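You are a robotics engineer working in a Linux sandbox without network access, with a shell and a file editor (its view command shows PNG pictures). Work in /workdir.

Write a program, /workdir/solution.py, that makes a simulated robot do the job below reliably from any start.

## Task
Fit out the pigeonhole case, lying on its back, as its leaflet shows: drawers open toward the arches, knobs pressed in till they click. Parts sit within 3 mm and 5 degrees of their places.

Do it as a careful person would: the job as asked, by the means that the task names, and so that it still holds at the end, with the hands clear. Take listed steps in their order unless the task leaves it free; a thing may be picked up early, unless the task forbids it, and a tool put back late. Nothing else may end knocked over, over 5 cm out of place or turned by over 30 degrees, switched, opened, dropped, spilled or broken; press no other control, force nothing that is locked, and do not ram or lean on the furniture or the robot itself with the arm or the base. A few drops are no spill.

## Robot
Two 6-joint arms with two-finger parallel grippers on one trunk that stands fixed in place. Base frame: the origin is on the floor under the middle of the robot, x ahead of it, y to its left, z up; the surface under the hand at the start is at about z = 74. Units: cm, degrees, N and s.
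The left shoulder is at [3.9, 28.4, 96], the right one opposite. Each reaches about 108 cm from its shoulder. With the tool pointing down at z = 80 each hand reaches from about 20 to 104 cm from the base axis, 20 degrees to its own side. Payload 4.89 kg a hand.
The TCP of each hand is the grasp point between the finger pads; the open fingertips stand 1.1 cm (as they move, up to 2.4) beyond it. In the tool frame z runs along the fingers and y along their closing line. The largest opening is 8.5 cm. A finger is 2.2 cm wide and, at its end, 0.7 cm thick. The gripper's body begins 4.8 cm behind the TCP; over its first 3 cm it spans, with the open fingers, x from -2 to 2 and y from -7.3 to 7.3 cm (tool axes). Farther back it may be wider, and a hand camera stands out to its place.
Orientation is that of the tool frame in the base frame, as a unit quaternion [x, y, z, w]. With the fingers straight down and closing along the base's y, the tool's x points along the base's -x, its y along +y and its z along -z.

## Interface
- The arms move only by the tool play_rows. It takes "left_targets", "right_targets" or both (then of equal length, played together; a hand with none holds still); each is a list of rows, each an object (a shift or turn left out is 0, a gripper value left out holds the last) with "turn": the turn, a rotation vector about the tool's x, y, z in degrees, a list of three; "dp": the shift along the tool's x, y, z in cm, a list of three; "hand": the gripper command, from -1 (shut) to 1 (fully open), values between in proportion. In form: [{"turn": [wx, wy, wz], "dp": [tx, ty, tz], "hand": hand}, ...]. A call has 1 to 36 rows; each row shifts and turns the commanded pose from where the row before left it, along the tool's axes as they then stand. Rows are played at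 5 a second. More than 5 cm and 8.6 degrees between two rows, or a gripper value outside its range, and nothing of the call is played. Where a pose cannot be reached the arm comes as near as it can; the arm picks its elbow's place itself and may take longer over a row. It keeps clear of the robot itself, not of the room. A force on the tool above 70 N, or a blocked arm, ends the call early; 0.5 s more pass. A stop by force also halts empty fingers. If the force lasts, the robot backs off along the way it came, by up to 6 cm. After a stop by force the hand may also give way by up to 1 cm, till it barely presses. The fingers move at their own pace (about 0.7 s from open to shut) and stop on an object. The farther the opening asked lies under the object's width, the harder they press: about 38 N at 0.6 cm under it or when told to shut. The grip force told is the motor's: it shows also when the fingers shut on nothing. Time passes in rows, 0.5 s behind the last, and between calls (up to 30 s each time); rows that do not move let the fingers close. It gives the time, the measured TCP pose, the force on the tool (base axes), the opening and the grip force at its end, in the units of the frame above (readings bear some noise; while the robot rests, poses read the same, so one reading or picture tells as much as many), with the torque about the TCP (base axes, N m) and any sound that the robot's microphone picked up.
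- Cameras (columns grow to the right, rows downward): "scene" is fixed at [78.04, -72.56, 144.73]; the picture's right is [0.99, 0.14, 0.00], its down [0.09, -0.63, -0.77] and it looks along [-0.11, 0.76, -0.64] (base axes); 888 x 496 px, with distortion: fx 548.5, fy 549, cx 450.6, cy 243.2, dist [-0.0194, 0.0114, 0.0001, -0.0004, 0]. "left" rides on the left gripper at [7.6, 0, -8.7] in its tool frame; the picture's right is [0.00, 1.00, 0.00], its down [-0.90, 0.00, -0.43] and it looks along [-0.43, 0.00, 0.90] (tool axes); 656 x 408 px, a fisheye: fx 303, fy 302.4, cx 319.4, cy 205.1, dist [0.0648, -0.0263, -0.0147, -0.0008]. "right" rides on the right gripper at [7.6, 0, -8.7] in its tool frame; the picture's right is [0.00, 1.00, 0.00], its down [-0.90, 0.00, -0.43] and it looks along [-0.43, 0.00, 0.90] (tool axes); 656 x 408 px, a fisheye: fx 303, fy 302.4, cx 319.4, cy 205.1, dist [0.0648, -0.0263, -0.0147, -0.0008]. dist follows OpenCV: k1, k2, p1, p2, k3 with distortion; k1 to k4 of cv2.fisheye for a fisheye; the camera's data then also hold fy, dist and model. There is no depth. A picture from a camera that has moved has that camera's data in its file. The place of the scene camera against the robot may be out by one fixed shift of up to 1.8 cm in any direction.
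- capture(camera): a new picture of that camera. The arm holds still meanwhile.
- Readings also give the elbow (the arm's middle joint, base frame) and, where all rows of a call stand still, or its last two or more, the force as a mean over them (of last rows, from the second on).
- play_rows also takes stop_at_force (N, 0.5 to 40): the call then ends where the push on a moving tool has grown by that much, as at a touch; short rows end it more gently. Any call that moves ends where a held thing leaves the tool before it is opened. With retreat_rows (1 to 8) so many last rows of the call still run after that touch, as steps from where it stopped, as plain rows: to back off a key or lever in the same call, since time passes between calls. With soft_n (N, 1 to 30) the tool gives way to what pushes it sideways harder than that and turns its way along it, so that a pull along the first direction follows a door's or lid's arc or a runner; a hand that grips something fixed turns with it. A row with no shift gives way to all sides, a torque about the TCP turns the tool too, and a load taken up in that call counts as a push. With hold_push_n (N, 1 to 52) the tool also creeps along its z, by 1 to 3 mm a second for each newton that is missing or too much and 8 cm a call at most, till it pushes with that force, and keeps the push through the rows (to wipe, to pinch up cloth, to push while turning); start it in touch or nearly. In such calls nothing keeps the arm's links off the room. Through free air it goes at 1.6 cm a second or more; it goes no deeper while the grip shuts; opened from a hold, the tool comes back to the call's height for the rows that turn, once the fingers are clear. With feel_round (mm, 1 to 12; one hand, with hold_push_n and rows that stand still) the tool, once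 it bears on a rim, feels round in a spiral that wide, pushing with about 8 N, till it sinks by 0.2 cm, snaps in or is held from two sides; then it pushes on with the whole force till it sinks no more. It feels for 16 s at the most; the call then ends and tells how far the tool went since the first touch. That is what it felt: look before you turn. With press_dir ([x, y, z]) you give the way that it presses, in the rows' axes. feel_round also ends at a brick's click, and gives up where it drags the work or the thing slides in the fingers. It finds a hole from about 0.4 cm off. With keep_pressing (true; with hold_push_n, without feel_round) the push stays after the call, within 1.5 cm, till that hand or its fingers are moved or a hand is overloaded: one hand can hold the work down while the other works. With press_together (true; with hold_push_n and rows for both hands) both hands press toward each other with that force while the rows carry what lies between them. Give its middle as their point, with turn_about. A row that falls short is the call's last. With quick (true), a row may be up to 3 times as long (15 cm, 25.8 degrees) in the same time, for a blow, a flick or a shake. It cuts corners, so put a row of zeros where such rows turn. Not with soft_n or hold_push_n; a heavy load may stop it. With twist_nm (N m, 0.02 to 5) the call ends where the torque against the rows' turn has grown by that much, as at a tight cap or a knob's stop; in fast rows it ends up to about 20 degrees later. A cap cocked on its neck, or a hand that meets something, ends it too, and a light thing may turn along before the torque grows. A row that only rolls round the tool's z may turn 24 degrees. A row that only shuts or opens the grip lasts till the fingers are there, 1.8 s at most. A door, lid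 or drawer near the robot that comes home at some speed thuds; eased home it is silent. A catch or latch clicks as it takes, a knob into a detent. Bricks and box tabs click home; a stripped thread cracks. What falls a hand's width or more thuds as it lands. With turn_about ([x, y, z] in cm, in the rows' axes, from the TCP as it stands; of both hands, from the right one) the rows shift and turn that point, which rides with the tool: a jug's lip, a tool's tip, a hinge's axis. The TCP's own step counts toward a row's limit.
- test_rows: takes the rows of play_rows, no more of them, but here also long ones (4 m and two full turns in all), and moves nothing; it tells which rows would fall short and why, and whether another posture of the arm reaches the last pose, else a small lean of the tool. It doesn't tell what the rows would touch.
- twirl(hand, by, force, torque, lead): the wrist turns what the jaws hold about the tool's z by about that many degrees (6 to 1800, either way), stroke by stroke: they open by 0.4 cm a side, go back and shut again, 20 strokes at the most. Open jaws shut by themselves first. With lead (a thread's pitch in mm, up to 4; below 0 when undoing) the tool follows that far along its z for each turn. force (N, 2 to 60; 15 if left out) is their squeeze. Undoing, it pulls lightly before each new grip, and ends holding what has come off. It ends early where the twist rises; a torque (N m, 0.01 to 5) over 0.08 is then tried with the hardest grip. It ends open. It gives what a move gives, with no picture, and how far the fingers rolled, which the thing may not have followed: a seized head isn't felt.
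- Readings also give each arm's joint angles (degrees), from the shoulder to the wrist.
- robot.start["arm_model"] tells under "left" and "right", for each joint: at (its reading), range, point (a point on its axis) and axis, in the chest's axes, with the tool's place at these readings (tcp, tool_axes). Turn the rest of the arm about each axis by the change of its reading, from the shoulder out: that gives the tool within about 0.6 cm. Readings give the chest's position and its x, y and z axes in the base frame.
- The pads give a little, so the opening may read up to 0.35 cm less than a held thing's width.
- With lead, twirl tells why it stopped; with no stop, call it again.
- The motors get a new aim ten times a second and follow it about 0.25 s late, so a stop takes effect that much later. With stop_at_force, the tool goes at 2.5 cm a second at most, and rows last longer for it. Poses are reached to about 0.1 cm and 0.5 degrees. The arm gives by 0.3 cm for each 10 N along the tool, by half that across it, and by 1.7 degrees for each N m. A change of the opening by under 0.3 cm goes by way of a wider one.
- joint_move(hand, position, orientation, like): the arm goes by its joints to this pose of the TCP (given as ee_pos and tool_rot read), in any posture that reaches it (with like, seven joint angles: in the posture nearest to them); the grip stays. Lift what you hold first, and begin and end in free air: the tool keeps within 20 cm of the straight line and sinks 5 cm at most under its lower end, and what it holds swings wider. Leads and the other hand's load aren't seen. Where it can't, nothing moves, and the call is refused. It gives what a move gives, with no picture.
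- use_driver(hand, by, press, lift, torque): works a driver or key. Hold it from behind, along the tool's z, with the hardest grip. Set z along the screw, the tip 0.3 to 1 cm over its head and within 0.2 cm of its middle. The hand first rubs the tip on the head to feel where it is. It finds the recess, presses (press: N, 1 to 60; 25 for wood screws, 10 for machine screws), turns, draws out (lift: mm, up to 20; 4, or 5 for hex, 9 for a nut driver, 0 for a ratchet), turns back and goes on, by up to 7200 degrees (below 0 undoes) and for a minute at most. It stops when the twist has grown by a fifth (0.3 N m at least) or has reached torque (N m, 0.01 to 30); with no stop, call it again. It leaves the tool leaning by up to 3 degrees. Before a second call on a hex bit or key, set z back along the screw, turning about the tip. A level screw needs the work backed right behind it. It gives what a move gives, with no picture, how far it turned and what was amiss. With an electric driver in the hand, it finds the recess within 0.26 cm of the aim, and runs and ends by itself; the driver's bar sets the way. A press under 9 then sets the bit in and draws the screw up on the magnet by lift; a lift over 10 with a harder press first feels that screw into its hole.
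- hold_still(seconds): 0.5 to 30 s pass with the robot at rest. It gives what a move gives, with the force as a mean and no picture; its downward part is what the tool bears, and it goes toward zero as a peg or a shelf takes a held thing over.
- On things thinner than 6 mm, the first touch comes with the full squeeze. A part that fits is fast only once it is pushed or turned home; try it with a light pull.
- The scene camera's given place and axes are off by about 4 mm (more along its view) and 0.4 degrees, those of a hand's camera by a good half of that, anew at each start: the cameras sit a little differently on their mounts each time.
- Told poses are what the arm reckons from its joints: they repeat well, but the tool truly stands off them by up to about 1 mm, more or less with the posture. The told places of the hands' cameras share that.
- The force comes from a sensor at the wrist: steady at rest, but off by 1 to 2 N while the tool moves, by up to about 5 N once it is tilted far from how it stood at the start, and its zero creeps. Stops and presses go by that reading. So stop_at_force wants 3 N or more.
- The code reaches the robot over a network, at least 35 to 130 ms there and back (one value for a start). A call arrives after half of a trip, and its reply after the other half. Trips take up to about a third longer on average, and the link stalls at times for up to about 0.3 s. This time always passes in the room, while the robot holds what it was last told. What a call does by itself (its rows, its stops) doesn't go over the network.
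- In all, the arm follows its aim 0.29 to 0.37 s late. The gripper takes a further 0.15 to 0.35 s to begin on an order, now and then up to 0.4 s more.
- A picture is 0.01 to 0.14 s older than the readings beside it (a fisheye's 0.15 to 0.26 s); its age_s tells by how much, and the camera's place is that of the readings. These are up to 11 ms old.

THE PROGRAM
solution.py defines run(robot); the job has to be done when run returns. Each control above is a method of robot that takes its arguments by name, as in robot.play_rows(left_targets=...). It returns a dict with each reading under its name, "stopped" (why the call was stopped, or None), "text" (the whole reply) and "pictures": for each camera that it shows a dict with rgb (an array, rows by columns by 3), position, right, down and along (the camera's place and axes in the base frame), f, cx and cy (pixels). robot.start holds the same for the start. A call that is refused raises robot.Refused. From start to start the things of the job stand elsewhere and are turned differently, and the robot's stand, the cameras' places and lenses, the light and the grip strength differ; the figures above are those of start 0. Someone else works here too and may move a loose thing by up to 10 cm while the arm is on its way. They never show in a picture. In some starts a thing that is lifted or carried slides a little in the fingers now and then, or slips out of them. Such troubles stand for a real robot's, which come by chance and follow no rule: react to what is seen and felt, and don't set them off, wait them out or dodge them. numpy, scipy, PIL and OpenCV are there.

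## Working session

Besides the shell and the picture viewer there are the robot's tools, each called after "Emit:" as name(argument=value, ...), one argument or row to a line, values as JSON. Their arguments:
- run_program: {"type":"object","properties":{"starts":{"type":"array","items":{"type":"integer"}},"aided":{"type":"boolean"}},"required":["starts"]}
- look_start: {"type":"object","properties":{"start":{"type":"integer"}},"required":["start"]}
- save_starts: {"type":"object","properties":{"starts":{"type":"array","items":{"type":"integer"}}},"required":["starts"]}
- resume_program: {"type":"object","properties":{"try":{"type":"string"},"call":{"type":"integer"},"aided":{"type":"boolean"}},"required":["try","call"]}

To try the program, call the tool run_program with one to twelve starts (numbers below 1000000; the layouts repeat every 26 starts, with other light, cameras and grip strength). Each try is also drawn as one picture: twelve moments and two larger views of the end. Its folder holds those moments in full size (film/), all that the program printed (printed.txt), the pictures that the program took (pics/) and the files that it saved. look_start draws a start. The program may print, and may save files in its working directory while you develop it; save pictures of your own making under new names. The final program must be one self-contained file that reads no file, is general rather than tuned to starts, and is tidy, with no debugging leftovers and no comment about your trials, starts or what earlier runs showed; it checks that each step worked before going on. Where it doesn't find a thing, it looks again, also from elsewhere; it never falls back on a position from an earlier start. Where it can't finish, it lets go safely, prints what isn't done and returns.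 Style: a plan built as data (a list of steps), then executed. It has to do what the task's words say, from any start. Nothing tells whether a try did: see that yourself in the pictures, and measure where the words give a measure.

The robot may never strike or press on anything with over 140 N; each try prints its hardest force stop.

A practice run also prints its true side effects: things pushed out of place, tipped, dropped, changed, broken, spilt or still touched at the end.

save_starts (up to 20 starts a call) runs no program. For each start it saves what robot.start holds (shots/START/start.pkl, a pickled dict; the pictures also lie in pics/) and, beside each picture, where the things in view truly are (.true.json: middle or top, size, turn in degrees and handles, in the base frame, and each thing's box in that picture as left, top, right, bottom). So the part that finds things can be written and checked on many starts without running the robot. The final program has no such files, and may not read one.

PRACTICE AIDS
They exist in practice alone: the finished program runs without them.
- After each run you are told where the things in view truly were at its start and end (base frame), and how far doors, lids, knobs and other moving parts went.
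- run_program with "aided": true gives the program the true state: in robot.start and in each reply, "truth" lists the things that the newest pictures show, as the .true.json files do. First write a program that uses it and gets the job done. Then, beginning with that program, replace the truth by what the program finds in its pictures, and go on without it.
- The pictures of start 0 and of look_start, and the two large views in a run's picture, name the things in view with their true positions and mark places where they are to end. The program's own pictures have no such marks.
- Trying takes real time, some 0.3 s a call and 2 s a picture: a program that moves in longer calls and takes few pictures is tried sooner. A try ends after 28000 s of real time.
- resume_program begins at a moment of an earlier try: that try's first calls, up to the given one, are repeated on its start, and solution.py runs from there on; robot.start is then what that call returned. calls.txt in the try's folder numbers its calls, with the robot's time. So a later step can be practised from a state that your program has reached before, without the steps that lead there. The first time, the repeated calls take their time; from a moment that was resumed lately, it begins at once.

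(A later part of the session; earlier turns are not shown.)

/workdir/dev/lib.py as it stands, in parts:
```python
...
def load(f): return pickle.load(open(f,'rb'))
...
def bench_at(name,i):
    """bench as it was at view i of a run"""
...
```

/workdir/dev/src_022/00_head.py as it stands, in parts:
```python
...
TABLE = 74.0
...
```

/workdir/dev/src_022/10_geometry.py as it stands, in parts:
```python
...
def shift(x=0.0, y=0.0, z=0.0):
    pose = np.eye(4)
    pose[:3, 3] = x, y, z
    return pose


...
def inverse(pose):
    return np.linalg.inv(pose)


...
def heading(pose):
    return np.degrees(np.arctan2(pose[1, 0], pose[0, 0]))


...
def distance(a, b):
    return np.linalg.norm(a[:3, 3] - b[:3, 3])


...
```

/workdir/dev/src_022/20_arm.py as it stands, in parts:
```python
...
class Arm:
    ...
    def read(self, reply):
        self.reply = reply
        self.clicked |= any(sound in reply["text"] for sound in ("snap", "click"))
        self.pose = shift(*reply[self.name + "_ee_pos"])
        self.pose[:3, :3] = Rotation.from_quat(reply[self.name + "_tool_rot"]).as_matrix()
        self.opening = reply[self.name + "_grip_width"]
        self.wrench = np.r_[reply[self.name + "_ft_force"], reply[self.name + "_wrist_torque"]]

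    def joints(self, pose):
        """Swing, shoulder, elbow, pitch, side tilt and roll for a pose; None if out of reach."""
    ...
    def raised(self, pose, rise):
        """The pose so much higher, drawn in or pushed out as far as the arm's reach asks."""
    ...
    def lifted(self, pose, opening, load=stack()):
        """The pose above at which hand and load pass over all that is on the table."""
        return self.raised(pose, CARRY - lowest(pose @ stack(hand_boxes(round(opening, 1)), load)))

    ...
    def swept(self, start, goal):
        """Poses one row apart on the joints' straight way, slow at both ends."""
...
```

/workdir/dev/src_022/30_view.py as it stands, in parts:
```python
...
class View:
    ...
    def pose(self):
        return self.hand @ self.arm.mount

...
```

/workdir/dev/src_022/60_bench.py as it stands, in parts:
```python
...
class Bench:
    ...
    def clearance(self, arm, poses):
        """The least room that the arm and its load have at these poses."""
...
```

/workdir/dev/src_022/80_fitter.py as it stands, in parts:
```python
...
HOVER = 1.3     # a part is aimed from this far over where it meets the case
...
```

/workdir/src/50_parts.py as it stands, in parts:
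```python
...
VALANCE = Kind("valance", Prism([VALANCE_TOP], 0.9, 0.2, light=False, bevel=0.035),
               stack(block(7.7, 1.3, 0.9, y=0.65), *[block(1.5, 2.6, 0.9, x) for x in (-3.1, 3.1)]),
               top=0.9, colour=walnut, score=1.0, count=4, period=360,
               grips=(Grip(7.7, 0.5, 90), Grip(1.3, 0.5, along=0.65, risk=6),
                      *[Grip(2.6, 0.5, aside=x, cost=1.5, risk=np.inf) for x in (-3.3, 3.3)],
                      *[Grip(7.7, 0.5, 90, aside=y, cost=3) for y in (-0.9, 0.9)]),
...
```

```bash
cd /workdir && cat src/30_view.py src/40_shapes.py src/45_rods.py
```

```text
# ---------------------------------------------------------------------------- pictures

FLAT, FLAT_FOCAL = np.array([450, 300]), 300    # half the size of a straightened picture; its lens


class View:
    """A picture of a hand's camera, with the hand's pose at that moment."""

    def __init__(self, picture, arm):
        self.arm, self.hand, self.opening = arm, arm.pose, arm.opening
        self.focal = np.array([picture["f"], picture["fy"]])
        self.centre = np.array([picture["cx"], picture["cy"]])
        self.lens = np.array(picture["dist"], float)
        self.rgb = np.asarray(picture["rgb"])

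    @staticmethod
    def told_pose(picture):
        pose = shift(*picture["position"])
        pose[:3, :3] = np.array([picture["right"], picture["down"], picture["along"]]).T
        return pose

    @property
    def pose(self):
        return self.hand @ self.arm.mount

    @property
    def eye(self):
        return self.pose[:3, 3]

    def project(self, points):
        local = moved(inverse(self.pose), points)
        radius = np.hypot(local[..., 0], local[..., 1]) + 1e-9
        angle = np.minimum(np.arctan2(radius, local[..., 2]), 1.25)
        bent = angle * np.polyval([*self.lens[::-1], 1], angle ** 2)
        return local[..., :2] * (bent / radius)[..., None] * self.focal + self.centre

    def rays(self, pixels):
        """Unit directions, in the camera's frame, through the given pixels."""
        flat = (np.asarray(pixels, float) - self.centre) / self.focal
        bent = np.linalg.norm(flat, axis=-1, keepdims=True) + 1e-9
        table = np.linspace(0, 1.15, 200)
        angle = np.interp(bent, table * np.polyval([*self.lens[::-1], 1], table ** 2), table)
        return np.concatenate([flat / bent * np.sin(angle), np.cos(angle)], -1)

    def smooth(self):
        return cv2.GaussianBlur(self.rgb.astype(np.float32), (0, 0), 0.7)

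    def usable(self):
        """1 where the picture shows the room, 0 on the gripper and outside the lens."""
        height, width = self.rgb.shape[:2]
        pixels = np.mgrid[1.5:width:4, 1.5:height:4].T
        rays = self.rays(pixels.reshape(-1, 2))
        mount = self.arm.mount
        free = ~hidden(mount[:3, 3], moved(mount, 30 * rays), hand_boxes(round(self.opening, 1))[:9])
        free = (free & (rays[:, 2] > 0.53)).reshape(pixels.shape[:2]).astype(np.float32)
        return cv2.resize(cv2.erode(free, np.ones((3, 3))), (width, height))

    def shows(self, points, blockers):
        """Which of the points are in plain sight."""
        return ((sample(self.usable, self.project(points)[None])[0] > 0.99)
                & ~hidden(self.eye, points, blockers))

    def tones(self):
        """How warm, green and light each pixel is, against the table's blue."""
        red, green, blue = cv2.split(np.log(self.smooth + 4))
        tones = cv2.merge([red - blue, green - (red + blue) / 2, (red + green + blue) / 3])
        room = tones[::4, ::4][self.usable[::4, ::4] > 0.9]
        room = room[room[:, 2] > np.percentile(room[:, 2], 10)]
        return tones - np.median(room[room[:, 0] < np.percentile(room[:, 0], 6) + 0.08], axis=0)

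    def strokes(self):
        """The straight edges of wood: the rays to their ends, and a flat picture of their numbers."""
        def rays(pixels):
            flat = (pixels - FLAT) / FLAT_FOCAL
            return unit(np.dstack([flat, np.ones(flat.shape[:2])])) @ self.pose[:3, :3].T

        pixels = self.project(self.eye + rays(np.mgrid[:2 * FLAT[0], :2 * FLAT[1]].T))
        usable = sample(self.usable, pixels) > 0.9
        warm = cv2.dilate(sample(self.tones[..., 0], pixels), np.ones((5, 5))) * usable
        ends = cv2.createLineSegmentDetector(quant=1.5).detect(sample(self.rgb[..., 0], pixels))[0]
        ends = ends.reshape(-1, 2, 2)
        lengths = np.linalg.norm(ends[:, 0] - ends[:, 1], axis=1)
        keep = (sample(warm, ends.mean(1)[None])[0] > 0.45) & (lengths > 12)
        ends, numbers = ends[keep][np.argsort(lengths[keep])], usable - np.int32(2)
        for number, (a, b) in enumerate(np.int32(16 * ends)):
            cv2.line(numbers, a, b, number, 3, shift=4)
        return rays(ends), numbers

    def planes(self):
        """The normals of the planes through the eye and each stroke."""
        return unit(np.cross(*self.strokes[0].swapaxes(0, 1)))

    def drawn(self, points, ways):
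        """Whether a stroke runs through each point in its direction, and whether it is in view."""
        local = moved(inverse(self.pose), points)
        flat = FLAT_FOCAL * local[..., :2] / np.maximum(local[..., 2:], 0.1) + FLAT
        x, y = np.moveaxis(np.rint(flat).clip(0, 2 * FLAT - 1).astype(int), -1, 0)
        number = self.strokes[1][y, x]
        if not len(self.planes):
            return number > 0, number > -2
        return (number >= 0) & (abs(np.sum(self.planes[number] * ways, -1)) < 0.07), number > -2


def sample(image, pixels):
    pixels = np.asarray(pixels, np.float32)
    return cv2.remap(image, pixels[..., 0], pixels[..., 1], cv2.INTER_LINEAR)


def ramp(values, low, high):
    return np.clip((values - low) / (high - low), 0, 1)


def table_top(warm, green, light):
    """For the table's colour, against the floor's and the wall's; wood may lie anywhere."""
    return np.interp(warm, [0.1, 0.2, 0.5, 0.7], [1, -1, -1, 0])


def orange(warm, green, light):
    return 2 * ramp(warm, 0.65, 0.85) * ramp(green, 0.04, 0.1) - 1


def lit_wood(warm, green, light):
    return np.clip(light + warm / 2, 0, 1.1) * ramp(warm, 0.15, 0.35)


def walnut(warm, green, light):
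    """1 for dark wood, -1 for the table and the mat, 0 for what else may stand before it."""
    wood = ramp(warm, 0.2, 0.36)
    return wood * ramp(green + 0.1 * np.maximum(light, -0.2), 0.035, 0.005) + wood - 1


def paper(warm, green, light):
    return 2 * ramp(light, 0.15, 0.35) * ramp(warm, 0.12, 0.2) * ramp(warm, 0.65, 0.5) - 1


class Grid:
    """A level raster in a frame of its own."""

    def __init__(self, frame, xs, ys, cell):
        self.frame, self.cell = frame, cell
        self.xy = np.mgrid[xs[0]:xs[1]:cell, ys[0]:ys[1]:cell].T
        self.shape = self.xy.shape[:2]

    def points(self, z):
        return moved(self.frame, np.dstack([self.xy, np.full(self.shape, z - self.frame[2, 3])]))

    def slice(self, views, z, colour, steep=4, blockers=stack()):
        """What the views together show of a colour at this height; steep looks count most."""
        points = self.points(z)
        coarse = points[1::3, 1::3]
        total, weights = np.zeros(self.shape, np.float32), 0.03
        for view in views:
            pixels = view.project(points)
            free = ~hidden(view.eye, coarse.reshape(-1, 3), blockers).reshape(coarse.shape[:2])
            weight = (sample(view.usable, pixels) * unit(view.eye - points)[..., 2] ** steep
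                      * cv2.resize(np.float32(free), self.shape[::-1]) ** 3)
            total += weight * colour(*cv2.split(sample(view.tones, pixels)))
            weights = weights + weight
        return (total / weights).astype(np.float32)

    def match(self, layers, yaws, apart=2.0):
        """The places where a pattern fits, best first, as (score, pose).

        Each layer is a slice, the pattern's points on it, and the weight of their mean.
        """
        best, best_yaw = np.full(self.shape, -9, np.float32), np.zeros(self.shape)
        for yaw in yaws:
            score = 0
            for image, points, weight in layers:
                cells = np.rint(points @ turn(z=-yaw)[:2, :2] / self.cell).astype(int)
                reach = abs(cells).max(0)
                kernel = np.zeros(2 * reach[::-1] + 1, np.float32)
                np.add.at(kernel, tuple((cells + reach).T[::-1]), weight / len(cells))
                score = score + cv2.filter2D(image, -1, kernel, borderType=cv2.BORDER_CONSTANT)
            best_yaw[score > best] = yaw
            best = np.maximum(best, score)
        peaks = best >= cv2.dilate(best, np.ones((2 * int(apart / self.cell) + 1,) * 2))
        order = np.argsort(-best[peaks])[:24]
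        return [(score, self.frame @ shift(*xy) @ turn(z=yaw)) for score, xy, yaw
                in zip(best[peaks][order], self.xy[peaks][order], best_yaw[peaks][order])]


# ------------------------------------------------------------------------------ shapes
# Every thing's frame has its origin in the middle of its top face, with z upward.

UP = np.array([0.0, 0.0, 1.0])


def rectangle(width, depth, x=0.0, y=0.0):
    return np.array([(-1, -1), (1, -1), (1, 1), (-1, 1)]) * (width / 2, depth / 2) + (x, y)


def mirrored(right_half):
    """An outline from its right half, which is listed from front to back."""
    return np.r_[right_half, np.array(right_half)[::-1] * (-1, 1)]


def inset(outline, margin):
    """A counter-clockwise outline, drawn in by a margin all round."""
    after = unit(np.roll(outline, -1, 0) - outline)[:, ::-1] * (-1, 1)
    before = np.roll(after, 1, 0)
    return outline + margin * (before + after) / (1 + np.sum(before * after, 1, keepdims=True))


def walk(outline, spacing, margin=0.0):
    """Points along a counter-clockwise outline, and the outward normal at each."""
    points, normals = [], []
    for a, b in zip(outline, np.roll(outline, -1, 0)):
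        length = np.linalg.norm(b - a)
        count = max(1, round((length - 2 * margin) / spacing), 3 * bool(margin and length > 0.5))
        if length > 2 * margin:
            way = (b - a) / length
            points += [a + way * (margin + (length - 2 * margin) * (k + 0.5) / count)
                       for k in range(count)]
            normals += [(way[1], -way[0])] * count
    return np.array(points), np.array(normals)


def level(xy, z=0.0):
    return np.c_[xy, np.full(len(xy), z)]


class Prism:
    """A flat-topped shape with upright sides.  Light tops also stand out from their sides."""

    def __init__(self, outlines, height, spacing=0.3, light=True, bevel=0.0):
        outlines = [inset(outline, bevel) for outline in outlines]
        self.outlines, self.height, self.light = outlines, height, light
        walks = [walk(outline, spacing, 0.08) for outline in outlines]
        self.points, self.normals = (level(np.concatenate(part)) for part in zip(*walks))
        hull = cv2.convexHull(np.float32(outlines[0]))[:, 0]
        ways = level(unit(np.roll(hull, -1, 0) - hull))
        self.corners = [([*corner, -depth], np.cross(before, UP), np.cross(after, UP))
                        for corner, before, after in zip(hull, np.roll(ways, 1, 0), ways)
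                        for depth in np.arange(0.25, height - 0.1, spacing)
                        if np.cross(before, after)[2] > 0.7]

    def pattern(self, margin):
        """Points just inside and just outside the top's edge."""
        return [(self.points + side * margin * self.normals)[:, :2] for side in (-1, 1)]

    def edges(self, eye):
        """The edges that show from the eye: points, directions and which way is out."""
        facing = np.sum(unit(eye - self.points) * self.normals, 1)
        side = facing * self.height / (np.linalg.norm(eye - self.points, axis=1) + self.height)
        above, below = eye[2] > 0, eye[2] < -self.height
        top = ((side >= 0.001) != above) | (self.light & (side > 0.01))
        foot = (side >= 0.001) != below
        along = np.cross(UP, self.normals)
        lower = [(self.points[foot] - self.height * UP, along[foot], self.normals[foot] - UP)]
        if self.corners:
            points, first, second = np.array(self.corners).swapaxes(0, 1)
            rim = np.sum((eye - points) * first, 1) * np.sum((eye - points) * second, 1) < 0
            lower.append((points[rim], 0 * points[rim] + UP, (first + second)[rim]))
        lower = [np.concatenate(part) for part in zip(*lower)]
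        crossings = eye + (lower[0] - eye) * eye[2] / (eye[2] - lower[0][:, 2:])
        free = [not above or cv2.pointPolygonTest(np.float32(self.outlines[0]), (x, y), True) < 0.005
                for x, y, _ in crossings]
        upper = self.points, along, self.normals + UP * (not above)
        return [np.concatenate([high[top], low[free]]) for high, low in zip(upper, lower)]


class Turned:
    """A round shape, given by the radius and the height of its rings from the top down."""

    light = False

    def __init__(self, rings):
        self.radii, self.heights = np.array(rings, float).T
        around = np.concatenate([np.linspace(0, 2 * np.pi, round(60 * radius), False)
                                 for radius in self.radii])
        radii, heights = np.repeat(rings, np.rint(60 * self.radii).astype(int), 0).T
        self.normals = level(np.c_[np.cos(around), np.sin(around)])
        self.points = radii[:, None] * self.normals + heights[:, None] * UP

    def radius(self, heights):
        return np.interp(-heights, -self.heights, self.radii, 0, 0)

    def pattern(self, margin):
        """Points within and just outside its widest ring."""
        return [self.normals[:, :2] * (self.radii.max() + side * margin) for side in (-1, 1.5)]

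    def edges(self, eye):
        """Its outline: where lines of sight graze its rings, or the flanks between them."""
        heights = np.tile(np.arange(-0.05, self.heights[-1] + 0.02, -0.1), 2)
        radii = self.radius(heights)
        slopes = (self.radius(heights + 0.01) - radii) / 0.01
        grazing = (radii + slopes * (eye[2] - heights)) / np.hypot(*eye[:2])
        around = (np.arctan2(eye[1], eye[0])
                  + np.repeat((-1, 1), len(heights) // 2) * np.arccos(grazing.clip(-1, 1)))
        normals = level(np.c_[np.cos(around), np.sin(around)])
        points = np.r_[self.points, radii[:, None] * normals + heights[:, None] * UP]
        along = np.r_[np.cross(UP, self.normals), slopes[:, None] * normals + UP]
        sights = points[:, None] + np.linspace(-3, 3, 120)[:, None] * unit(eye - points)[:, None]
        rim = np.all(np.hypot(sights[..., 0], sights[..., 1]) > self.radius(sights[..., 2]) - 0.003, 1)
        rim[len(self.points):] &= abs(grazing) < 1
        return points[rim], along[rim], np.r_[self.normals, normals][rim]


def find_edges(view, shape, pose, blockers, reach):
    """Looks across each edge of the shape, `reach` pixels either way, for it in the picture.

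    Returns the edge's points, and in the picture: where they are, the way across, and
    the contrast there.
    """
    points, along, out = shape.edges(moved(inverse(pose), view.eye))
    shown = view.shows(moved(pose, points), blockers)
    points, along, out = points[shown], along[shown], out[shown]
    pixels = view.project(moved(pose, points))
    if not len(points):
        return points, pixels, pixels, np.zeros(0)
    tangent = unit(view.project(moved(pose, points + 0.01 * along)) - pixels)
    across = tangent[:, ::-1] * (1, -1)
    outward = view.project(moved(pose, points + 0.01 * out)) - pixels
    across *= np.sign(np.sum(across * outward, 1))[:, None]
    offsets = np.arange(-reach - 1.5, reach + 1.6, 0.5)
    probes = pixels[:, None] + offsets[:, None] * across[:, None]
    profile = sum(sample(view.smooth, probes + k * tangent[:, None]) for k in (-1.2, 0, 1.2)) / 3
    drop, offsets = profile[:, :-4] - profile[:, 4:], offsets[2:-2]
    contrast = np.linalg.norm(drop, axis=2) / np.sqrt(3)
    if shape.light:
        contrast = np.where((points[:, 2:] == 0) & (drop[..., 0] < 0), 0.3, 1) * contrast
    peak = (contrast[:, 1:-1] >= contrast[:, :-2]) & (contrast[:, 1:-1] > contrast[:, 2:])
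    liking = peak * np.sqrt(contrast[:, 1:-1]) * np.exp(-0.5 * (offsets[1:-1] / reach) ** 2)
    rows, best = np.arange(len(points)), liking.argmax(1) + 1
    before, at, after = (contrast[rows, best + k] for k in (-1, 0, 1))
    offset = offsets[best] + 0.25 * ((after - before) / (2 * at - before - after + 1e-6)).clip(-2, 2)
    return points, pixels + offset[:, None] * across, across, at * peak.any(1)


def agreement(view, shape, pose, blockers):
    """The share of a shape's edges that the picture shows, lengthwise and crosswise alike."""
    points, seen, across, contrast = find_edges(view, shape, pose, blockers, 2.5)
    miss = np.sum((view.project(moved(pose, points)) - seen) * across, 1)
    shares = ramp(contrast, 2, 8) / (1 + miss ** 4) @ across ** 2 / (np.sum(across ** 2, 0) + 1)
    return shares.mean()


def fit(views, shape, pose, spread, blockers=stack(), reaches=(5, 3, 2), calibrate=(),
        pivot=np.eye(4)):
    """Fits a shape's pose to the edges in the views.

    `spread` tells how far the pose may be off along and about the axes of `pivot` (0: not
    at all).  The camera mounts of the arms in `calibrate` are fitted along.  Returns the
    pose and the share of the edges that the pictures bear out.
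    """
    spread = np.r_[spread, [0.4, 0.4, 0.4, 0.5, 0.5, 0.5] * len(calibrate)]
    mounts, free = [arm.mount for arm in calibrate], np.flatnonzero(spread)

    def placed(values):
        steps = np.zeros(len(spread))
        steps[free] = values * spread[free]
        for k, arm in enumerate(calibrate):
            arm.mount = mounts[k] @ as_pose(steps[6 * k + 6:6 * k + 12])
        return pose @ pivot @ as_pose(steps[:6]) @ inverse(pivot)

    def misses(values):
        guess = placed(values)
        return np.concatenate([np.sum((view.project(moved(guess, points)) - seen) * across, 1)
                               for view, (points, seen, across, _) in zip(views, edges)])

    values, ones = np.zeros(len(free)), np.eye(len(free))
    for reach in reaches:
        edges = [find_edges(view, shape, placed(values), blockers, reach) for view in views]
        weights = ramp(np.concatenate([[], *[edge[3] for edge in edges]]), 2, 12)
        if weights.sum() < 8:
            return placed(0 * values), 0.0
        miss = misses(values)
        slopes = np.stack([misses(values + 0.01 * one) - miss for one in ones], 1) / 0.01
        change = 0 * values
        for _ in range(12):
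            pull = slopes.T * weights / (1 + ((miss + slopes @ change) / (0.2 * reach)) ** 2)
            change = -np.linalg.solve(pull @ slopes + ones, pull @ miss + values)
        values = values + change
    return placed(values), float(np.mean((abs(misses(values)) < 0.9) & (weights > 0.2)))


# ----------------------------------------------------------- boxes that lie any way round

def find_rods(views, spot, radius, known):
    """Straight edges in space round a spot, by their ends: where strokes of three views meet."""
    found = []
    for view in views:
        rays, rods, numbers = view.strokes[0], [np.zeros((0, 2, 3))], [np.zeros(0, int)]
        for other in [other for other in views if other is not view]:
            depths = other.planes @ (other.eye - view.eye) / (rays @ other.planes.T)
            ends = view.eye + depths.swapaxes(1, 2)[..., None] * rays[:, None]
            middles, lengths = ends.mean(2), np.linalg.norm(ends[:, :, 0] - ends[:, :, 1], axis=2)
            spans = np.sum(other.strokes[0].prod(1), 1)
            overlap = np.einsum("nmi,mei->nme", unit(middles - other.eye), other.strokes[0]).min(2) > spans
            fair = (overlap & (abs(view.planes @ other.planes.T) < 0.97) & (abs(lengths - 8.5) < 7)
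                    & np.all(abs(ends[..., 2] - TABLE - 9) < 9.3, 2)
                    & (np.linalg.norm((middles - spot)[..., :2], axis=2) < radius))
            rods.append(ends[fair])
            numbers.append(np.nonzero(fair)[0])
        rods, numbers = np.concatenate(rods), np.concatenate(numbers)
        spans = rods[:, 1:] - rods[:, :1]
        points = rods[:, :1] + np.linspace(0.1, 0.9, 5)[:, None] * spans
        votes = sum(other.drawn(points, unit(spans))[0].mean(1) for other in views)
        order = np.argsort(-votes)
        best = order[np.unique(numbers[order], return_index=True)[1]]
        best = best[(votes[best] > 2.7) & (within(points[best], known, 0.25).mean(1) < 0.7)]
        found += [((votes[k] - 2) ** 2 * np.linalg.norm(spans[k]), rods[k]) for k in best]
    found.sort(key=lambda entry: -entry[0])
    return np.reshape([rod for _, rod in found[:450]], (-1, 2, 3))


def boxes_on(rods, size):
    """The middles' poses of all boxes of this half size that have two of the rods for edges."""
    middles, spans = rods.mean(1), rods[:, 1] - rods[:, 0]
    ways, halves = unit(spans), np.linalg.norm(spans, axis=1) / 2
    i, j = np.nonzero((abs(ways @ ways.T) < 0.07) & (halves[:, None] > halves))
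    third = unit(np.cross(ways[i], ways[j]))
    axes = np.stack([ways[i], np.cross(third, ways[i]), third], 2)
    x, y, z = np.einsum("nij,ni->jn", axes, middles[j] - middles[i])
    found = []
    for order, side in itertools.product(map(list, itertools.permutations(range(3))), (1, -1)):
        a, b, c = size[order]
        fair = ((abs(abs(x) - a) + halves[i] < a + 0.6) & (abs(abs(y) - b) + halves[j] < b + 0.6)
                & (abs(abs(z - side * c) - c) < 0.25))
        offsets = np.c_[x - np.sign(x) * a, np.sign(y) * b, 0 * z + side * c][fair]
        poses = np.tile(np.eye(4), (len(offsets), 1, 1))
        poses[:, :3, order] = axes[fair]
        poses[:, :3, 3] = middles[i[fair]] + np.einsum("nij,nj->ni", axes[fair], offsets)
        poses[:, :3, 0] *= np.linalg.det(poses)[:, None]
        found.append(poses[poses[:, 2, 3] - abs(poses[:, 2, :3]) @ size > TABLE - 0.4])
    return stack(*found)


def outlined(views, middles, size, known):
    """For each such box, the share of its edges that strokes run along."""
    marks = np.array([np.roll((along, a, b), axis) for axis in range(3)
                      for along in np.linspace(-1, 1, 2 * int(size[axis]) + 3)[1:-1]
                      for a in (-1, 1) for b in (-1, 1)])
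    faces, axes = marks * (abs(marks) == 1), middles[:, :3, :3].swapaxes(1, 2)
    points, ways = marks * size @ axes + middles[:, None, :3, 3], (1 - abs(faces)) @ axes
    own, hits, count = ~within(points, known, 0.15), 0, 30
    for view in views:
        eyes = np.einsum("nij,nj->ni", axes, view.eye - middles[:, :3, 3]) / size
        facing = own & ((eyes[:, None] * faces).max(2) > 1)
        drawn, shown = view.drawn(points, ways)
        hits, count = hits + np.sum(drawn & facing, 1), count + np.sum(shown & facing, 1)
    return hits / count
```

```bash
cd /workdir && export OMP_NUM_THREADS=1 && cat dev/t39.py | head -30; cat dev/lib.py; ls runs | tail -14; python dev/t39.py 2 1.0 022_start30:78,79 022_start33:116,117
```

```text
exec(open('/workdir/dev/lib.py').read())
ims=[];names=[]
for a in sys.argv[3:]:
    r,ids=a.split(':');D=load(f'/workdir/runs/{r}/log.pkl')
    for i in map(int,ids.split(',')): ims.append(cv2.imdecode(D['log'][i]['rgb'],1));names.append(f'{r[4:]} {i}')
show(ims,int(sys.argv[1]),float(sys.argv[2]),names=names)
"""dev: load the src files into one namespace"""
import glob,pickle,sys,os,time
import numpy as np
np.set_printoptions(precision=2,suppress=True,linewidth=170)
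for _f in sorted(glob.glob('/workdir/src/*.py')):
    exec(compile(open(_f).read(),_f,'exec'))
class FakeRobot:
    def __init__(s,start): s.start=start
def load(f): return pickle.load(open(f,'rb'))
def start_of(n): return load(f'/workdir/shots/{n}/start.pkl')
import json
def truth(n):
    out={}
    for c in('scene','left','right'):
        for t in json.load(open(f'/workdir/shots/{n%26}/pics/000_{c}.true.json'))['things']: out[(t['name'],tuple(t['centre']))]=t
    return list(out.values())
_PIC=start_of(0)['pictures']['left']
def views_of(log,arms=None):
    if arms is None:
        r=FakeRobot(start_of(0));arms={k:Arm(r,k) for k in('left','right')}
        for d in log: arms[d['arm']].mount=d['mount'].copy()
    V=[]
    for d in log:
        a=arms[d['arm']];a.pose=d['hand'];a.opening=d['opening']
        v=View(dict(_PIC,rgb=cv2.imdecode(d['rgb'],1)),a);v.tag=d['tag'];V.append(v)
    return V,arms
def show(ims,cols=2,s=1.0,out='/workdir/pics/a.png',names=None):
    o=[]
    for k,i in enumerate(ims):
        if i.dtype!=np.uint8: i=np.uint8(np.clip(i,0,1)*255)
        i=np.dstack([i]*3) if i.ndim==2 else i[...,::-1]
        i=np.ascontiguousarray(cv2.resize(i,None,fx=s,fy=s,interpolation=cv2.INTER_CUBIC if s>1 else cv2.INTER_AREA))
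        cv2.putText(i,str(names[k] if names else k),(4,14),0,.5,(0,255,255));o.append(i)
    H=max(i.shape[0] for i in o);W=max(i.shape[1] for i in o)
    o=[cv2.copyMakeBorder(i,0,H-i.shape[0]+2,0,W-i.shape[1]+2,0) for i in o]
    while len(o)%cols: o.append(o[0]*0)
    cv2.imwrite(out,np.vstack([np.hstack(o[k:k+cols]) for k in range(0,len(o),cols)]))
def mosaic(V,g,z):
    num=0;den=1e-9
    for v in V:
        P=g.points(z);uv=v.project(P);w=sample(v.usable,uv)*(unit(v.eye-P)[...,2])**24
        num=num+w[...,None]*sample(v.rgb,uv);den=den+w[...,None]
    return np.uint8(num/den)
def survey_of(n):
    f=sorted(glob.glob(f'/workdir/runs/*_start{n}/survey.pkl'))[-1];return load(f)
def bench_of(n):
    D=survey_of(n);V,arms=views_of(D['log'])
    for k,a in arms.items(): a.mount=D['mounts'][k]
    b=Bench(FakeRobot(start_of(n)));b.arms=[arms['left'],arms['right']];b.views=V
    b.table=D['table'];b.length=D['length']
    b.things=[Thing({"case":CASE,"leaflet":LEAFLET}[k],p,k=="case") for k,p in D['things']];b.case=b.things[0]
    b.room=stack(b.room,b.table@box((-10,150),(-10,TABLE_DEPTH),(-9,0)),b.table@box((-10,150),(TABLE_DEPTH-2,90),(0,99)))
    return b
def crop(v,p,r=50,s=3):
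    u=v.project(np.array(p,float));M=np.array([[s,0,s*(r-u[0])],[0,s,s*(r-u[1])]])
    return cv2.warpAffine(v.rgb,M,(2*r*s,2*r*s),flags=cv2.INTER_CUBIC)
def tpose(t): return shift(*t['centre'][:2],t['foot_top_z'][1])@turn(z=t['yaw'])
KN={k.name:k for k in(CASE,LEAFLET,HOLDER,DIVIDER,SLAT,DRAWER,KNOB,VALANCE,CORNICE)}
def run_of(name):
    D=load(glob.glob(f'/workdir/runs/{name}/log.pkl')[0]);V,arms=views_of(D['log'])
    for k,a in arms.items(): a.mount=D['end']['mounts'][k]
    for v,d in zip(V,D['log']):
        v.load=d['load'] and Thing(KN[d['load'][0]],d['load'][1])
        v.things=[Thing(KN.get(n) or Kind(n,None,bx),p,f) for n,p,f,bx in d['state']['things']] if d['state'] else []
    return V,arms,D
def zoom(v,p,w=110,h=80,s=4,over=()):
    u=v.project(np.array(p,float)) if len(p)==3 else np.array(p,float);M=np.array([[s,0,s*(w-u[0])],[0,s,s*(h-u[1])]])
    im=cv2.warpAffine(v.rgb,M,(int(2*w*s),int(2*h*s)),flags=cv2.INTER_CUBIC)
    for shape,pose in over:
        for q in v.project(moved(pose,shape.edges(moved(inverse(pose),v.eye))[0])):
            cv2.circle(im,tuple(np.int32(np.rint(M@[*q,1]))),1,(255,0,0),-1)
    return im

def bench_at(name,i):
    """bench as it was at view i of a run"""
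    V,arms,D=run_of(name);n=int(name.split('start')[1]);st=D['log'][i]['state']
    b=Bench(FakeRobot(start_of(n%26)));b.arms=[arms['left'],arms['right']]
    b.table,b.length,b.room,b.unknown=st['table'],st['length'],st['room'],st['unknown']
    b.calibrated=list(b.arms);b.active=arms[st['active']];b.things=V[i].things;b.case=b.things[0]
    first=[v for v in V if v.tag.startswith('pick')][0]
    for k in (DIVIDER,SLAT): b.slots[k]=[t.pose for t in first.things if t.kind is k]
    return b,V
021_start49
021_start50
022_start27
022_start28
022_start30
022_start32
022_start33
022_start34
022_start35
022_start38
022_start45
022_start48
022_start49
022_start51
```

View /workdir/pics/a.png

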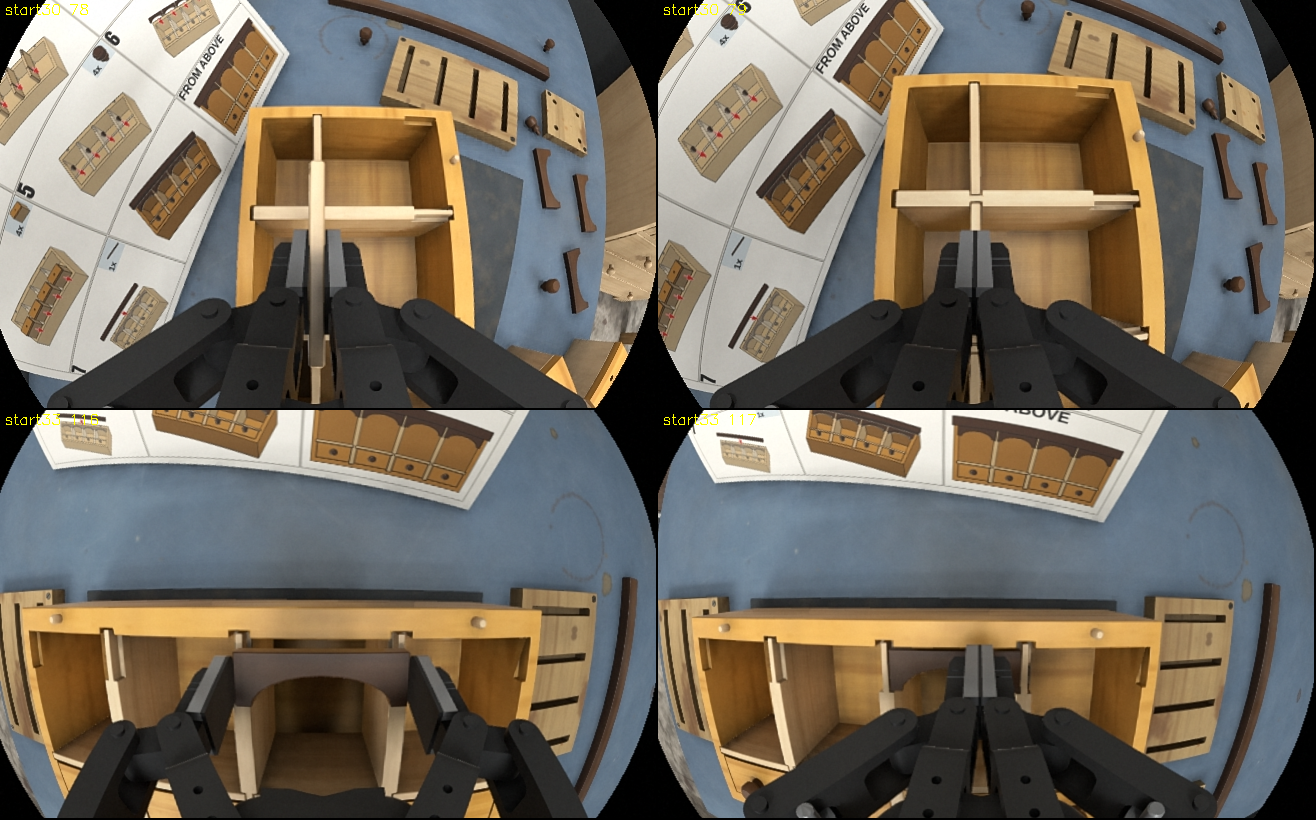

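```bash
cd /workdir && cat dev/nt.sh dev/w.sh; grep -v "feel" runs/022_start33/notes.txt | grep -n -E "move|trouble|recover|placed" | tail -50 | cut -c1-230
```

```text
# usage: nt.sh run [grep args]
f=/workdir/runs/$1/notes.txt; shift
sed -e 's/-0\.00/0/g' -e 's/0\.00/0/g' -e 's/\([ [-]\)0\./\1./g' -e 's/  */ /g' $f | grep "${@:-.}" | cut -d' ' -f3- | cut -c1-190
# usage: w.sh run from to [grep -v pattern]
awk -v a=$2 -v b=$3 '{v=substr($3,2)+0; if(v>=a&&v<=b)print}' /workdir/runs/$1/notes.txt | sed -e 's/-0\.00/0/g' -e 's/0\.00/0/g' -e 's/\([ [-]\)0\./\1./g' -e 's/  */ /g' | grep -v -E "${4:-feel|divider \.|case |stop_at_force}" | cut -c1-170
135:781s c517 v69 move drawer 12.30 right [30.88 -3.67 82.50] 0.00 G(7.0,1.3,90,0.0,0.0) -90.00 0.00 0.00
148:856s c571 v75 placed -0.04 0.98 [-0.02 -0.05 0.00 0.00 0.00 0.08]
149:857s c572 v75 move drawer -12.30 right [35.93 -33.32 82.50] 0.00 G(7.0,1.3,90,0.0,0.0) -90.00 0.00 0.00
162:931s c627 v81 placed -0.07 0.96 [-0.02 -0.03 0.00 0.00 0.00 -0.17]
163:932s c628 v81 move drawer 4.10 right [62.19 -22.15 82.50] 0.00 G(7.0,1.3,90,0.0,0.0) 90.00 0.00 0.00
178:1010s c682 v87 placed -0.06 0.86 [-0.06 0.09 0.00 0.00 0.00 0.19]
179:1011s c683 v87 move knob -12.30 right [63.63 -52.54 76.70] 0.00 G(1.6,1.5,105,0,0.0) 105.00 0.00 0.00
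192:1095s c729 v93 placed 0.00 0.81 [-0.01 0.07 0.00 0.00 0.00 0.00]
193:1096s c730 v93 move knob -4.10 right [27.86 -58.84 76.70] 0.00 G(1.6,1.5,90,-0.45,0.0) -90.00 20.00 3.65
206:1174s c775 v99 placed 0.00 0.93 [0.02 -0.05 0.00 0.00 0.00 0.00]
207:1175s c776 v99 move knob 4.10 right [50.51 -69.48 76.70] 0.00 G(1.6,1.5,165,0.45,0.0) 165.00 0.00 4.45
219:1248s c821 v105 placed 0.00 0.85 [-0.13 0.01 0.00 0.00 0.00 0.00]
220:1249s c822 v105 move knob 12.30 right [60.77 -59.73 76.70] 0.00 G(1.6,1.5,90,0.45,0.0) 90.00 30.00 8.44
232:1315s c869 v111 placed 0.00 1.00 [-0.03 0.08 0.00 0.00 0.00 0.00]
233:1316s c870 v111 move valance 4.10 right [30.26 -41.70 74.90] 0.00 G(7.7,0.5,90,0.0,0.0) 90.00 20.00 2.00
248:1388s c916 v117 placed -0.08 0.00 [0.00 0.00 0.00 0.00 0.00 0.00]
249:1388s c916 v117 trouble the valance is not in its place
250:1388s c916 v117 recover valance 4.10 right [55.31 -40.79 83.30] 0.00 G(7.7,0.5,90,0.0,0.0) 90.00 20.00 2.00
251:1568s c1020 v151 move valance 4.10 right [28.94 -55.86 74.90] 0.00 G(7.7,0.5,90,0.0,0.0) -90.00 30.00 3.00
350:1997s c1306 v168 trouble the valance does not go in
351:1997s c1306 v168 recover valance 4.10 right [29.03 -55.70 74.90] 0.00 G(7.7,0.5,90,0.0,0.0) -90.00 30.00 3.00
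353:2001s c1307 v168 trouble no clear way for the right hand
354:2001s c1307 v168 recover valance 4.10 right [29.03 -55.70 74.90] 0.00 G(7.7,0.5,90,0.0,0.0) -90.00 30.00 3.00
356:2005s c1308 v168 trouble no clear way for the right hand
357:2005s c1308 v168 recover valance 4.10 right [29.03 -55.70 74.90] 0.00 G(7.7,0.5,90,0.0,0.0) -90.00 30.00 3.00
359:2010s c1309 v168 trouble no clear way for the right hand
360:2010s c1309 v168 recover valance 4.10 right [29.03 -55.70 74.90] 0.00 G(7.7,0.5,90,0.0,0.0) -90.00 30.00 3.00
362:2014s c1310 v168 trouble no clear way for the right hand
363:2014s c1310 v168 recover valance 4.10 right [29.03 -55.70 74.90] 0.00 G(7.7,0.5,90,0.0,0.0) -90.00 30.00 3.00
365:2018s c1311 v168 trouble no clear way for the right hand
366:2018s c1311 v168 recover valance 4.10 right [29.03 -55.70 74.90] 0.00 G(7.7,0.5,90,0.0,0.0) -90.00 30.00 3.00
368:2022s c1312 v168 trouble no clear way for the right hand
369:2022s c1312 v168 recover valance 4.10 right [29.03 -55.70 74.90] 0.00 G(7.7,0.5,90,0.0,0.0) -90.00 30.00 3.00
371:2027s c1313 v168 trouble no clear way for the right hand
372:2027s c1313 v168 recover valance 4.10 right [29.03 -55.70 74.90] 0.00 G(7.7,0.5,90,0.0,0.0) -90.00 30.00 3.00
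374:2031s c1314 v168 trouble no clear way for the right hand
375:2031s c1314 v168 recover valance 4.10 right [29.03 -55.70 74.90] 0.00 G(7.7,0.5,90,0.0,0.0) -90.00 30.00 3.00
377:2035s c1315 v168 trouble no clear way for the right hand
378:2035s c1315 v168 recover valance 4.10 right [29.03 -55.70 74.90] 0.00 G(7.7,0.5,90,0.0,0.0) -90.00 30.00 3.00
380:2039s c1316 v168 trouble no clear way for the right hand
381:2039s c1316 v168 recover valance 4.10 right [29.03 -55.70 74.90] 0.00 G(7.7,0.5,90,0.0,0.0) -90.00 30.00 3.00
383:2044s c1317 v168 trouble no clear way for the right hand
384:2044s c1317 v168 recover valance 4.10 right [29.03 -55.70 74.90] 0.00 G(7.7,0.5,90,0.0,0.0) -90.00 30.00 3.00
386:2048s c1318 v168 trouble no clear way for the right hand
387:2048s c1318 v168 recover valance 4.10 right [29.03 -55.70 74.90] 0.00 G(7.7,0.5,90,0.0,0.0) -90.00 30.00 3.00
389:2052s c1319 v168 trouble no clear way for the right hand
390:2052s c1319 v168 recover valance 4.10 right [29.03 -55.70 74.90] 0.00 G(7.7,0.5,90,0.0,0.0) -90.00 30.00 3.00
392:2056s c1320 v168 trouble no clear way for the right hand
393:2056s c1320 v168 recover valance 4.10 right [29.03 -55.70 74.90] 0.00 G(7.7,0.5,90,0.0,0.0) -90.00 30.00 3.00
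395:2061s c1321 v168 trouble no clear way for the right hand
```

```bash
cd /workdir && cat dev/hook.py dev/mk.sh dev/sub.py; ls runs/022_start51 runs/022_start51/film
```

```text
# ---- dev hook
import pickle as _pickle, time as _time, traceback as _tb, sys as _sys, re as _re
np.set_printoptions(precision=2,suppress=True,linewidth=200)
_LIMIT=4500;_LOG=[];_S={'n':0,'t':0,'bench':None,'states':[]}
def _fmt(a):
    if isinstance(a,(float,np.floating)): return f'{a:.2f}'
    if isinstance(a,tuple): return ' '.join(map(_fmt,a))
    if isinstance(a,np.ndarray): return '['+' '.join(f'{x:.2f}' for x in a.ravel())+']'
    if isinstance(a,Grip): return f'G({a.width:.1f},{a.depth},{a.yaw:.0f},{a.aside},{a.slew})'
    return str(a)
_NF=open('notes.txt','w')
def note(*a): print(f"{_S['t']:.0f}s c{_S['n']} v{len(_LOG)-1}",_fmt(a),flush=True,file=_NF)
def _state(b):
    return dict(things=[(t.kind.name,t.pose.copy(),t.fitted,t.kind.boxes if t.kind.name=='rack' else None) for t in b.things],mounts={a.name:a.mount for a in b.arms},table=b.table,length=b.length,
        room=b.room,unknown=b.unknown,active=b.active and b.active.name,calibrated=[a.name for a in b.calibrated],call=_S['n'],view=len(_LOG))
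_vi=View.__init__
def _init(self,picture,arm):
    _vi(self,picture,arm)
    f=_sys._getframe(1);names=[]
    while f and len(names)<5: names.append(f.f_code.co_name);f=f.f_back
    b=_S['bench']
    _LOG.append(dict(tag='/'.join(names[1:4]),arm=arm.name,hand=arm.pose,opening=arm.opening,mount=arm.mount,time=arm.reply['time'],rgb=cv2.imencode('.png',self.rgb)[1],
        load=arm.load and (arm.load.kind.name,arm.load.pose.copy()),state=b and _state(b),truth=_S.get('truth')))
    self.no=len(_LOG)-1
View.__init__=_init
_bi=Bench.__init__
def _binit(self,robot): _bi(self,robot);_S['bench']=self
Bench.__init__=_binit
class _Robot:
    def __init__(s,r): s.r=r;s.start=r.start;s.Refused=r.Refused
    def __getattr__(s,name):
        def call(**k):
            if _S['t']>_LIMIT: raise RuntimeError('dev time limit')
            out=getattr(s.r,name)(**k);_S['n']+=1;_S['t']=out.get('time',_S['t'])
            if name=='capture': _S['truth']=out.get('truth')
            extra=[l for l in out['text'].split('\n') if l.strip() and not _re.match(r'(time|left_|right_|chest|picture)',l.strip())]
            extra=[l.replace("the force on the tool changed by as much as was asked; the commanded pose now lies on the row's line, as far along as the tool got","F") for l in extra if 'joints allow' not in l]
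            if name!='capture' and (extra or out.get('stopped')): note('  >',name,[x for x in k if 'targets' not in x],' | '.join(extra)[:330])
            return out
        return call
_run=run
def run(robot):
    try: _run(_Robot(robot))
    except Exception as e: note('EXC',_tb.format_exc()[-900:]);print('EXC',repr(e))
    note('END')
    _pickle.dump(dict(log=_LOG,end=_state(_S['bench'])),open('log.pkl','wb'))
cd /workdir && cat src/*.py dev/hook.py > solution.py && python -m py_compile solution.py && (python -m pyflakes solution.py 2>/dev/null; true)
def sub(f,*pairs):
    f='/workdir/src/'+f;s=open(f).read()
    for a,b in pairs:
        assert s.count(a)==1,(f,a,s.count(a))
        s=s.replace(a,b)
    open(f,'w').write(s)
def between(f,a,b,new):
    f='/workdir/src/'+f;s=open(f).read();i=s.index(a);j=s.index(b,i) if b else len(s)
    open(f,'w').write(s[:i]+new+s[j:])
runs/022_start51:
calls.txt
film
film.png
log.pkl
notes.txt
pics
printed.txt
solution.py

runs/022_start51/film:
00_0s.png
01_51s.png
02_105s.png
03_181s.png
04_280s.png
05_442s.png
06_679s.png
07_883s.png
08_1095s.png
09_1281s.png
10_1584s.png
11_1896s.png
```

```bash
cd /workdir && export OMP_NUM_THREADS=1 && cat > dev/t70.py <<'E'
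exec(open('/workdir/dev/lib.py').read())
def note(*a): pass
b,V=bench_at('022_start33',168)
v=V[168];arm=v.arm;arm.pose=v.hand;arm.opening=v.opening;arm.load=v.load
for t in b.things:
    if t.kind is VALANCE: print(t.pose[:3,3],heading(t.pose),t.fitted,t.tilt)
pk=[x for x in V[:168] if x.tag.startswith('pick')][-1]
print(pk.hand[:3,3],arm.joints(pk.hand))
for x in V[150:156]: print(x.tag,x.hand[:3,3],arm.joints(x.hand))
part=[t for t in pk.things if t.kind is VALANCE and distance(t.pose,shift(29.03,-55.7,74.9))<1][0]
over=shift(z=.2+HOVER)@part.pose@inverse(arm.load.pose)
print('over',over[:3,3],arm.joints(over))
goal=arm.lifted(over,8.5,arm.load.boxes)
print('goal',goal[:3,3],arm.joints(goal),b.clearance(arm,[goal]))
arm.pose=arm.lifted(arm.pose,arm.opening,arm.load.boxes)
for height in TABLE + np.array([0, 18, 24, 30, 36, 42]):
    stops = [arm.pose, *[arm.raised(end, height - end[2, 3]) for end in (arm.pose, goal)], goal]
    if any(arm.joints(stop) is None for stop in stops): print('none');continue
    way = [pose for a, c in zip(stops, stops[1:]) if not np.allclose(a, c) for pose in arm.swept(a, c)] or [goal]
    print(height,np.array([b.clearance(arm,[p]) for p in way])[::2])
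E
python dev/t70.py
```

```text
[ 36.76 -43.67  74.9 ] -88.24860369426493 False 8.537736462515939e-07
[ 38.54 -57.54  74.9 ] 13.983165608488644 False 0.0
[ 29.2  -55.63  76.17] [-37.89  14.71 145.25  18.55 114.17 -50.19]
look_at/survey/take_stock [ 52.22 -18.8  104.58] [ 11.64   2.65 101.64   0.    90.   -27.01]
look_at/survey/take_stock [ 52.51  -0.68 104.54] [29.16 16.78 84.99 -0.25 89.94 69.65]
pick/carry_out/work [ 28.74 -55.62  88.52] [-38.68  -8.08 138.48  18.69 113.95 -50.62]
pick/carry_out/work [ 29.16 -55.72  76.22] [-38.43  14.55 144.98  18.91 113.77 -50.24]
pick/carry_out/work [ 29.2  -55.63  76.17] [-37.89  14.71 145.25  18.55 114.17 -50.19]
insert/fit_in/carry_out [ 55.51 -40.81  89.23] [-11.4   24.4   95.61  29.61  95.81 -10.33]
over [ 29.51 -55.61  77.55] [-32.92  17.54 138.36  29.63 119.85 -41.2 ]
goal [ 29.51 -55.61  89.05] [-32.92  -0.39 132.44  29.63 119.85 -41.2 ] 2.800000000000024
74.0 [3.19 3.85 3.04 2.76 3.17 2.97 3.27 2.45 2.62 3.3  2.98]
92.0 [3.34 4.44 4.28 4.72 5.81 5.96 6.   5.62 5.79 6.   5.98 4.26]
98.0 [3.59 5.37 6.   6.   6.   6.   6.   6.   6.   6.   6.   6.   6.   2.8 ]
104.0 [3.81 6.   6.   6.   6.   6.   6.   6.   6.   6.   6.   6.   6.   6.   6.   2.8 ]
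110.0 [3.91 6.   6.   6.   6.   6.   6.   6.   6.   6.   6.   6.   6.   6.   6.   6.   6.   2.8 ]
116.0 [4.09 6.   6.   6.   6.   6.   6.   6.   6.   6.   6.   6.   6.   6.   6.   6.   6.   6.   4.41]
```

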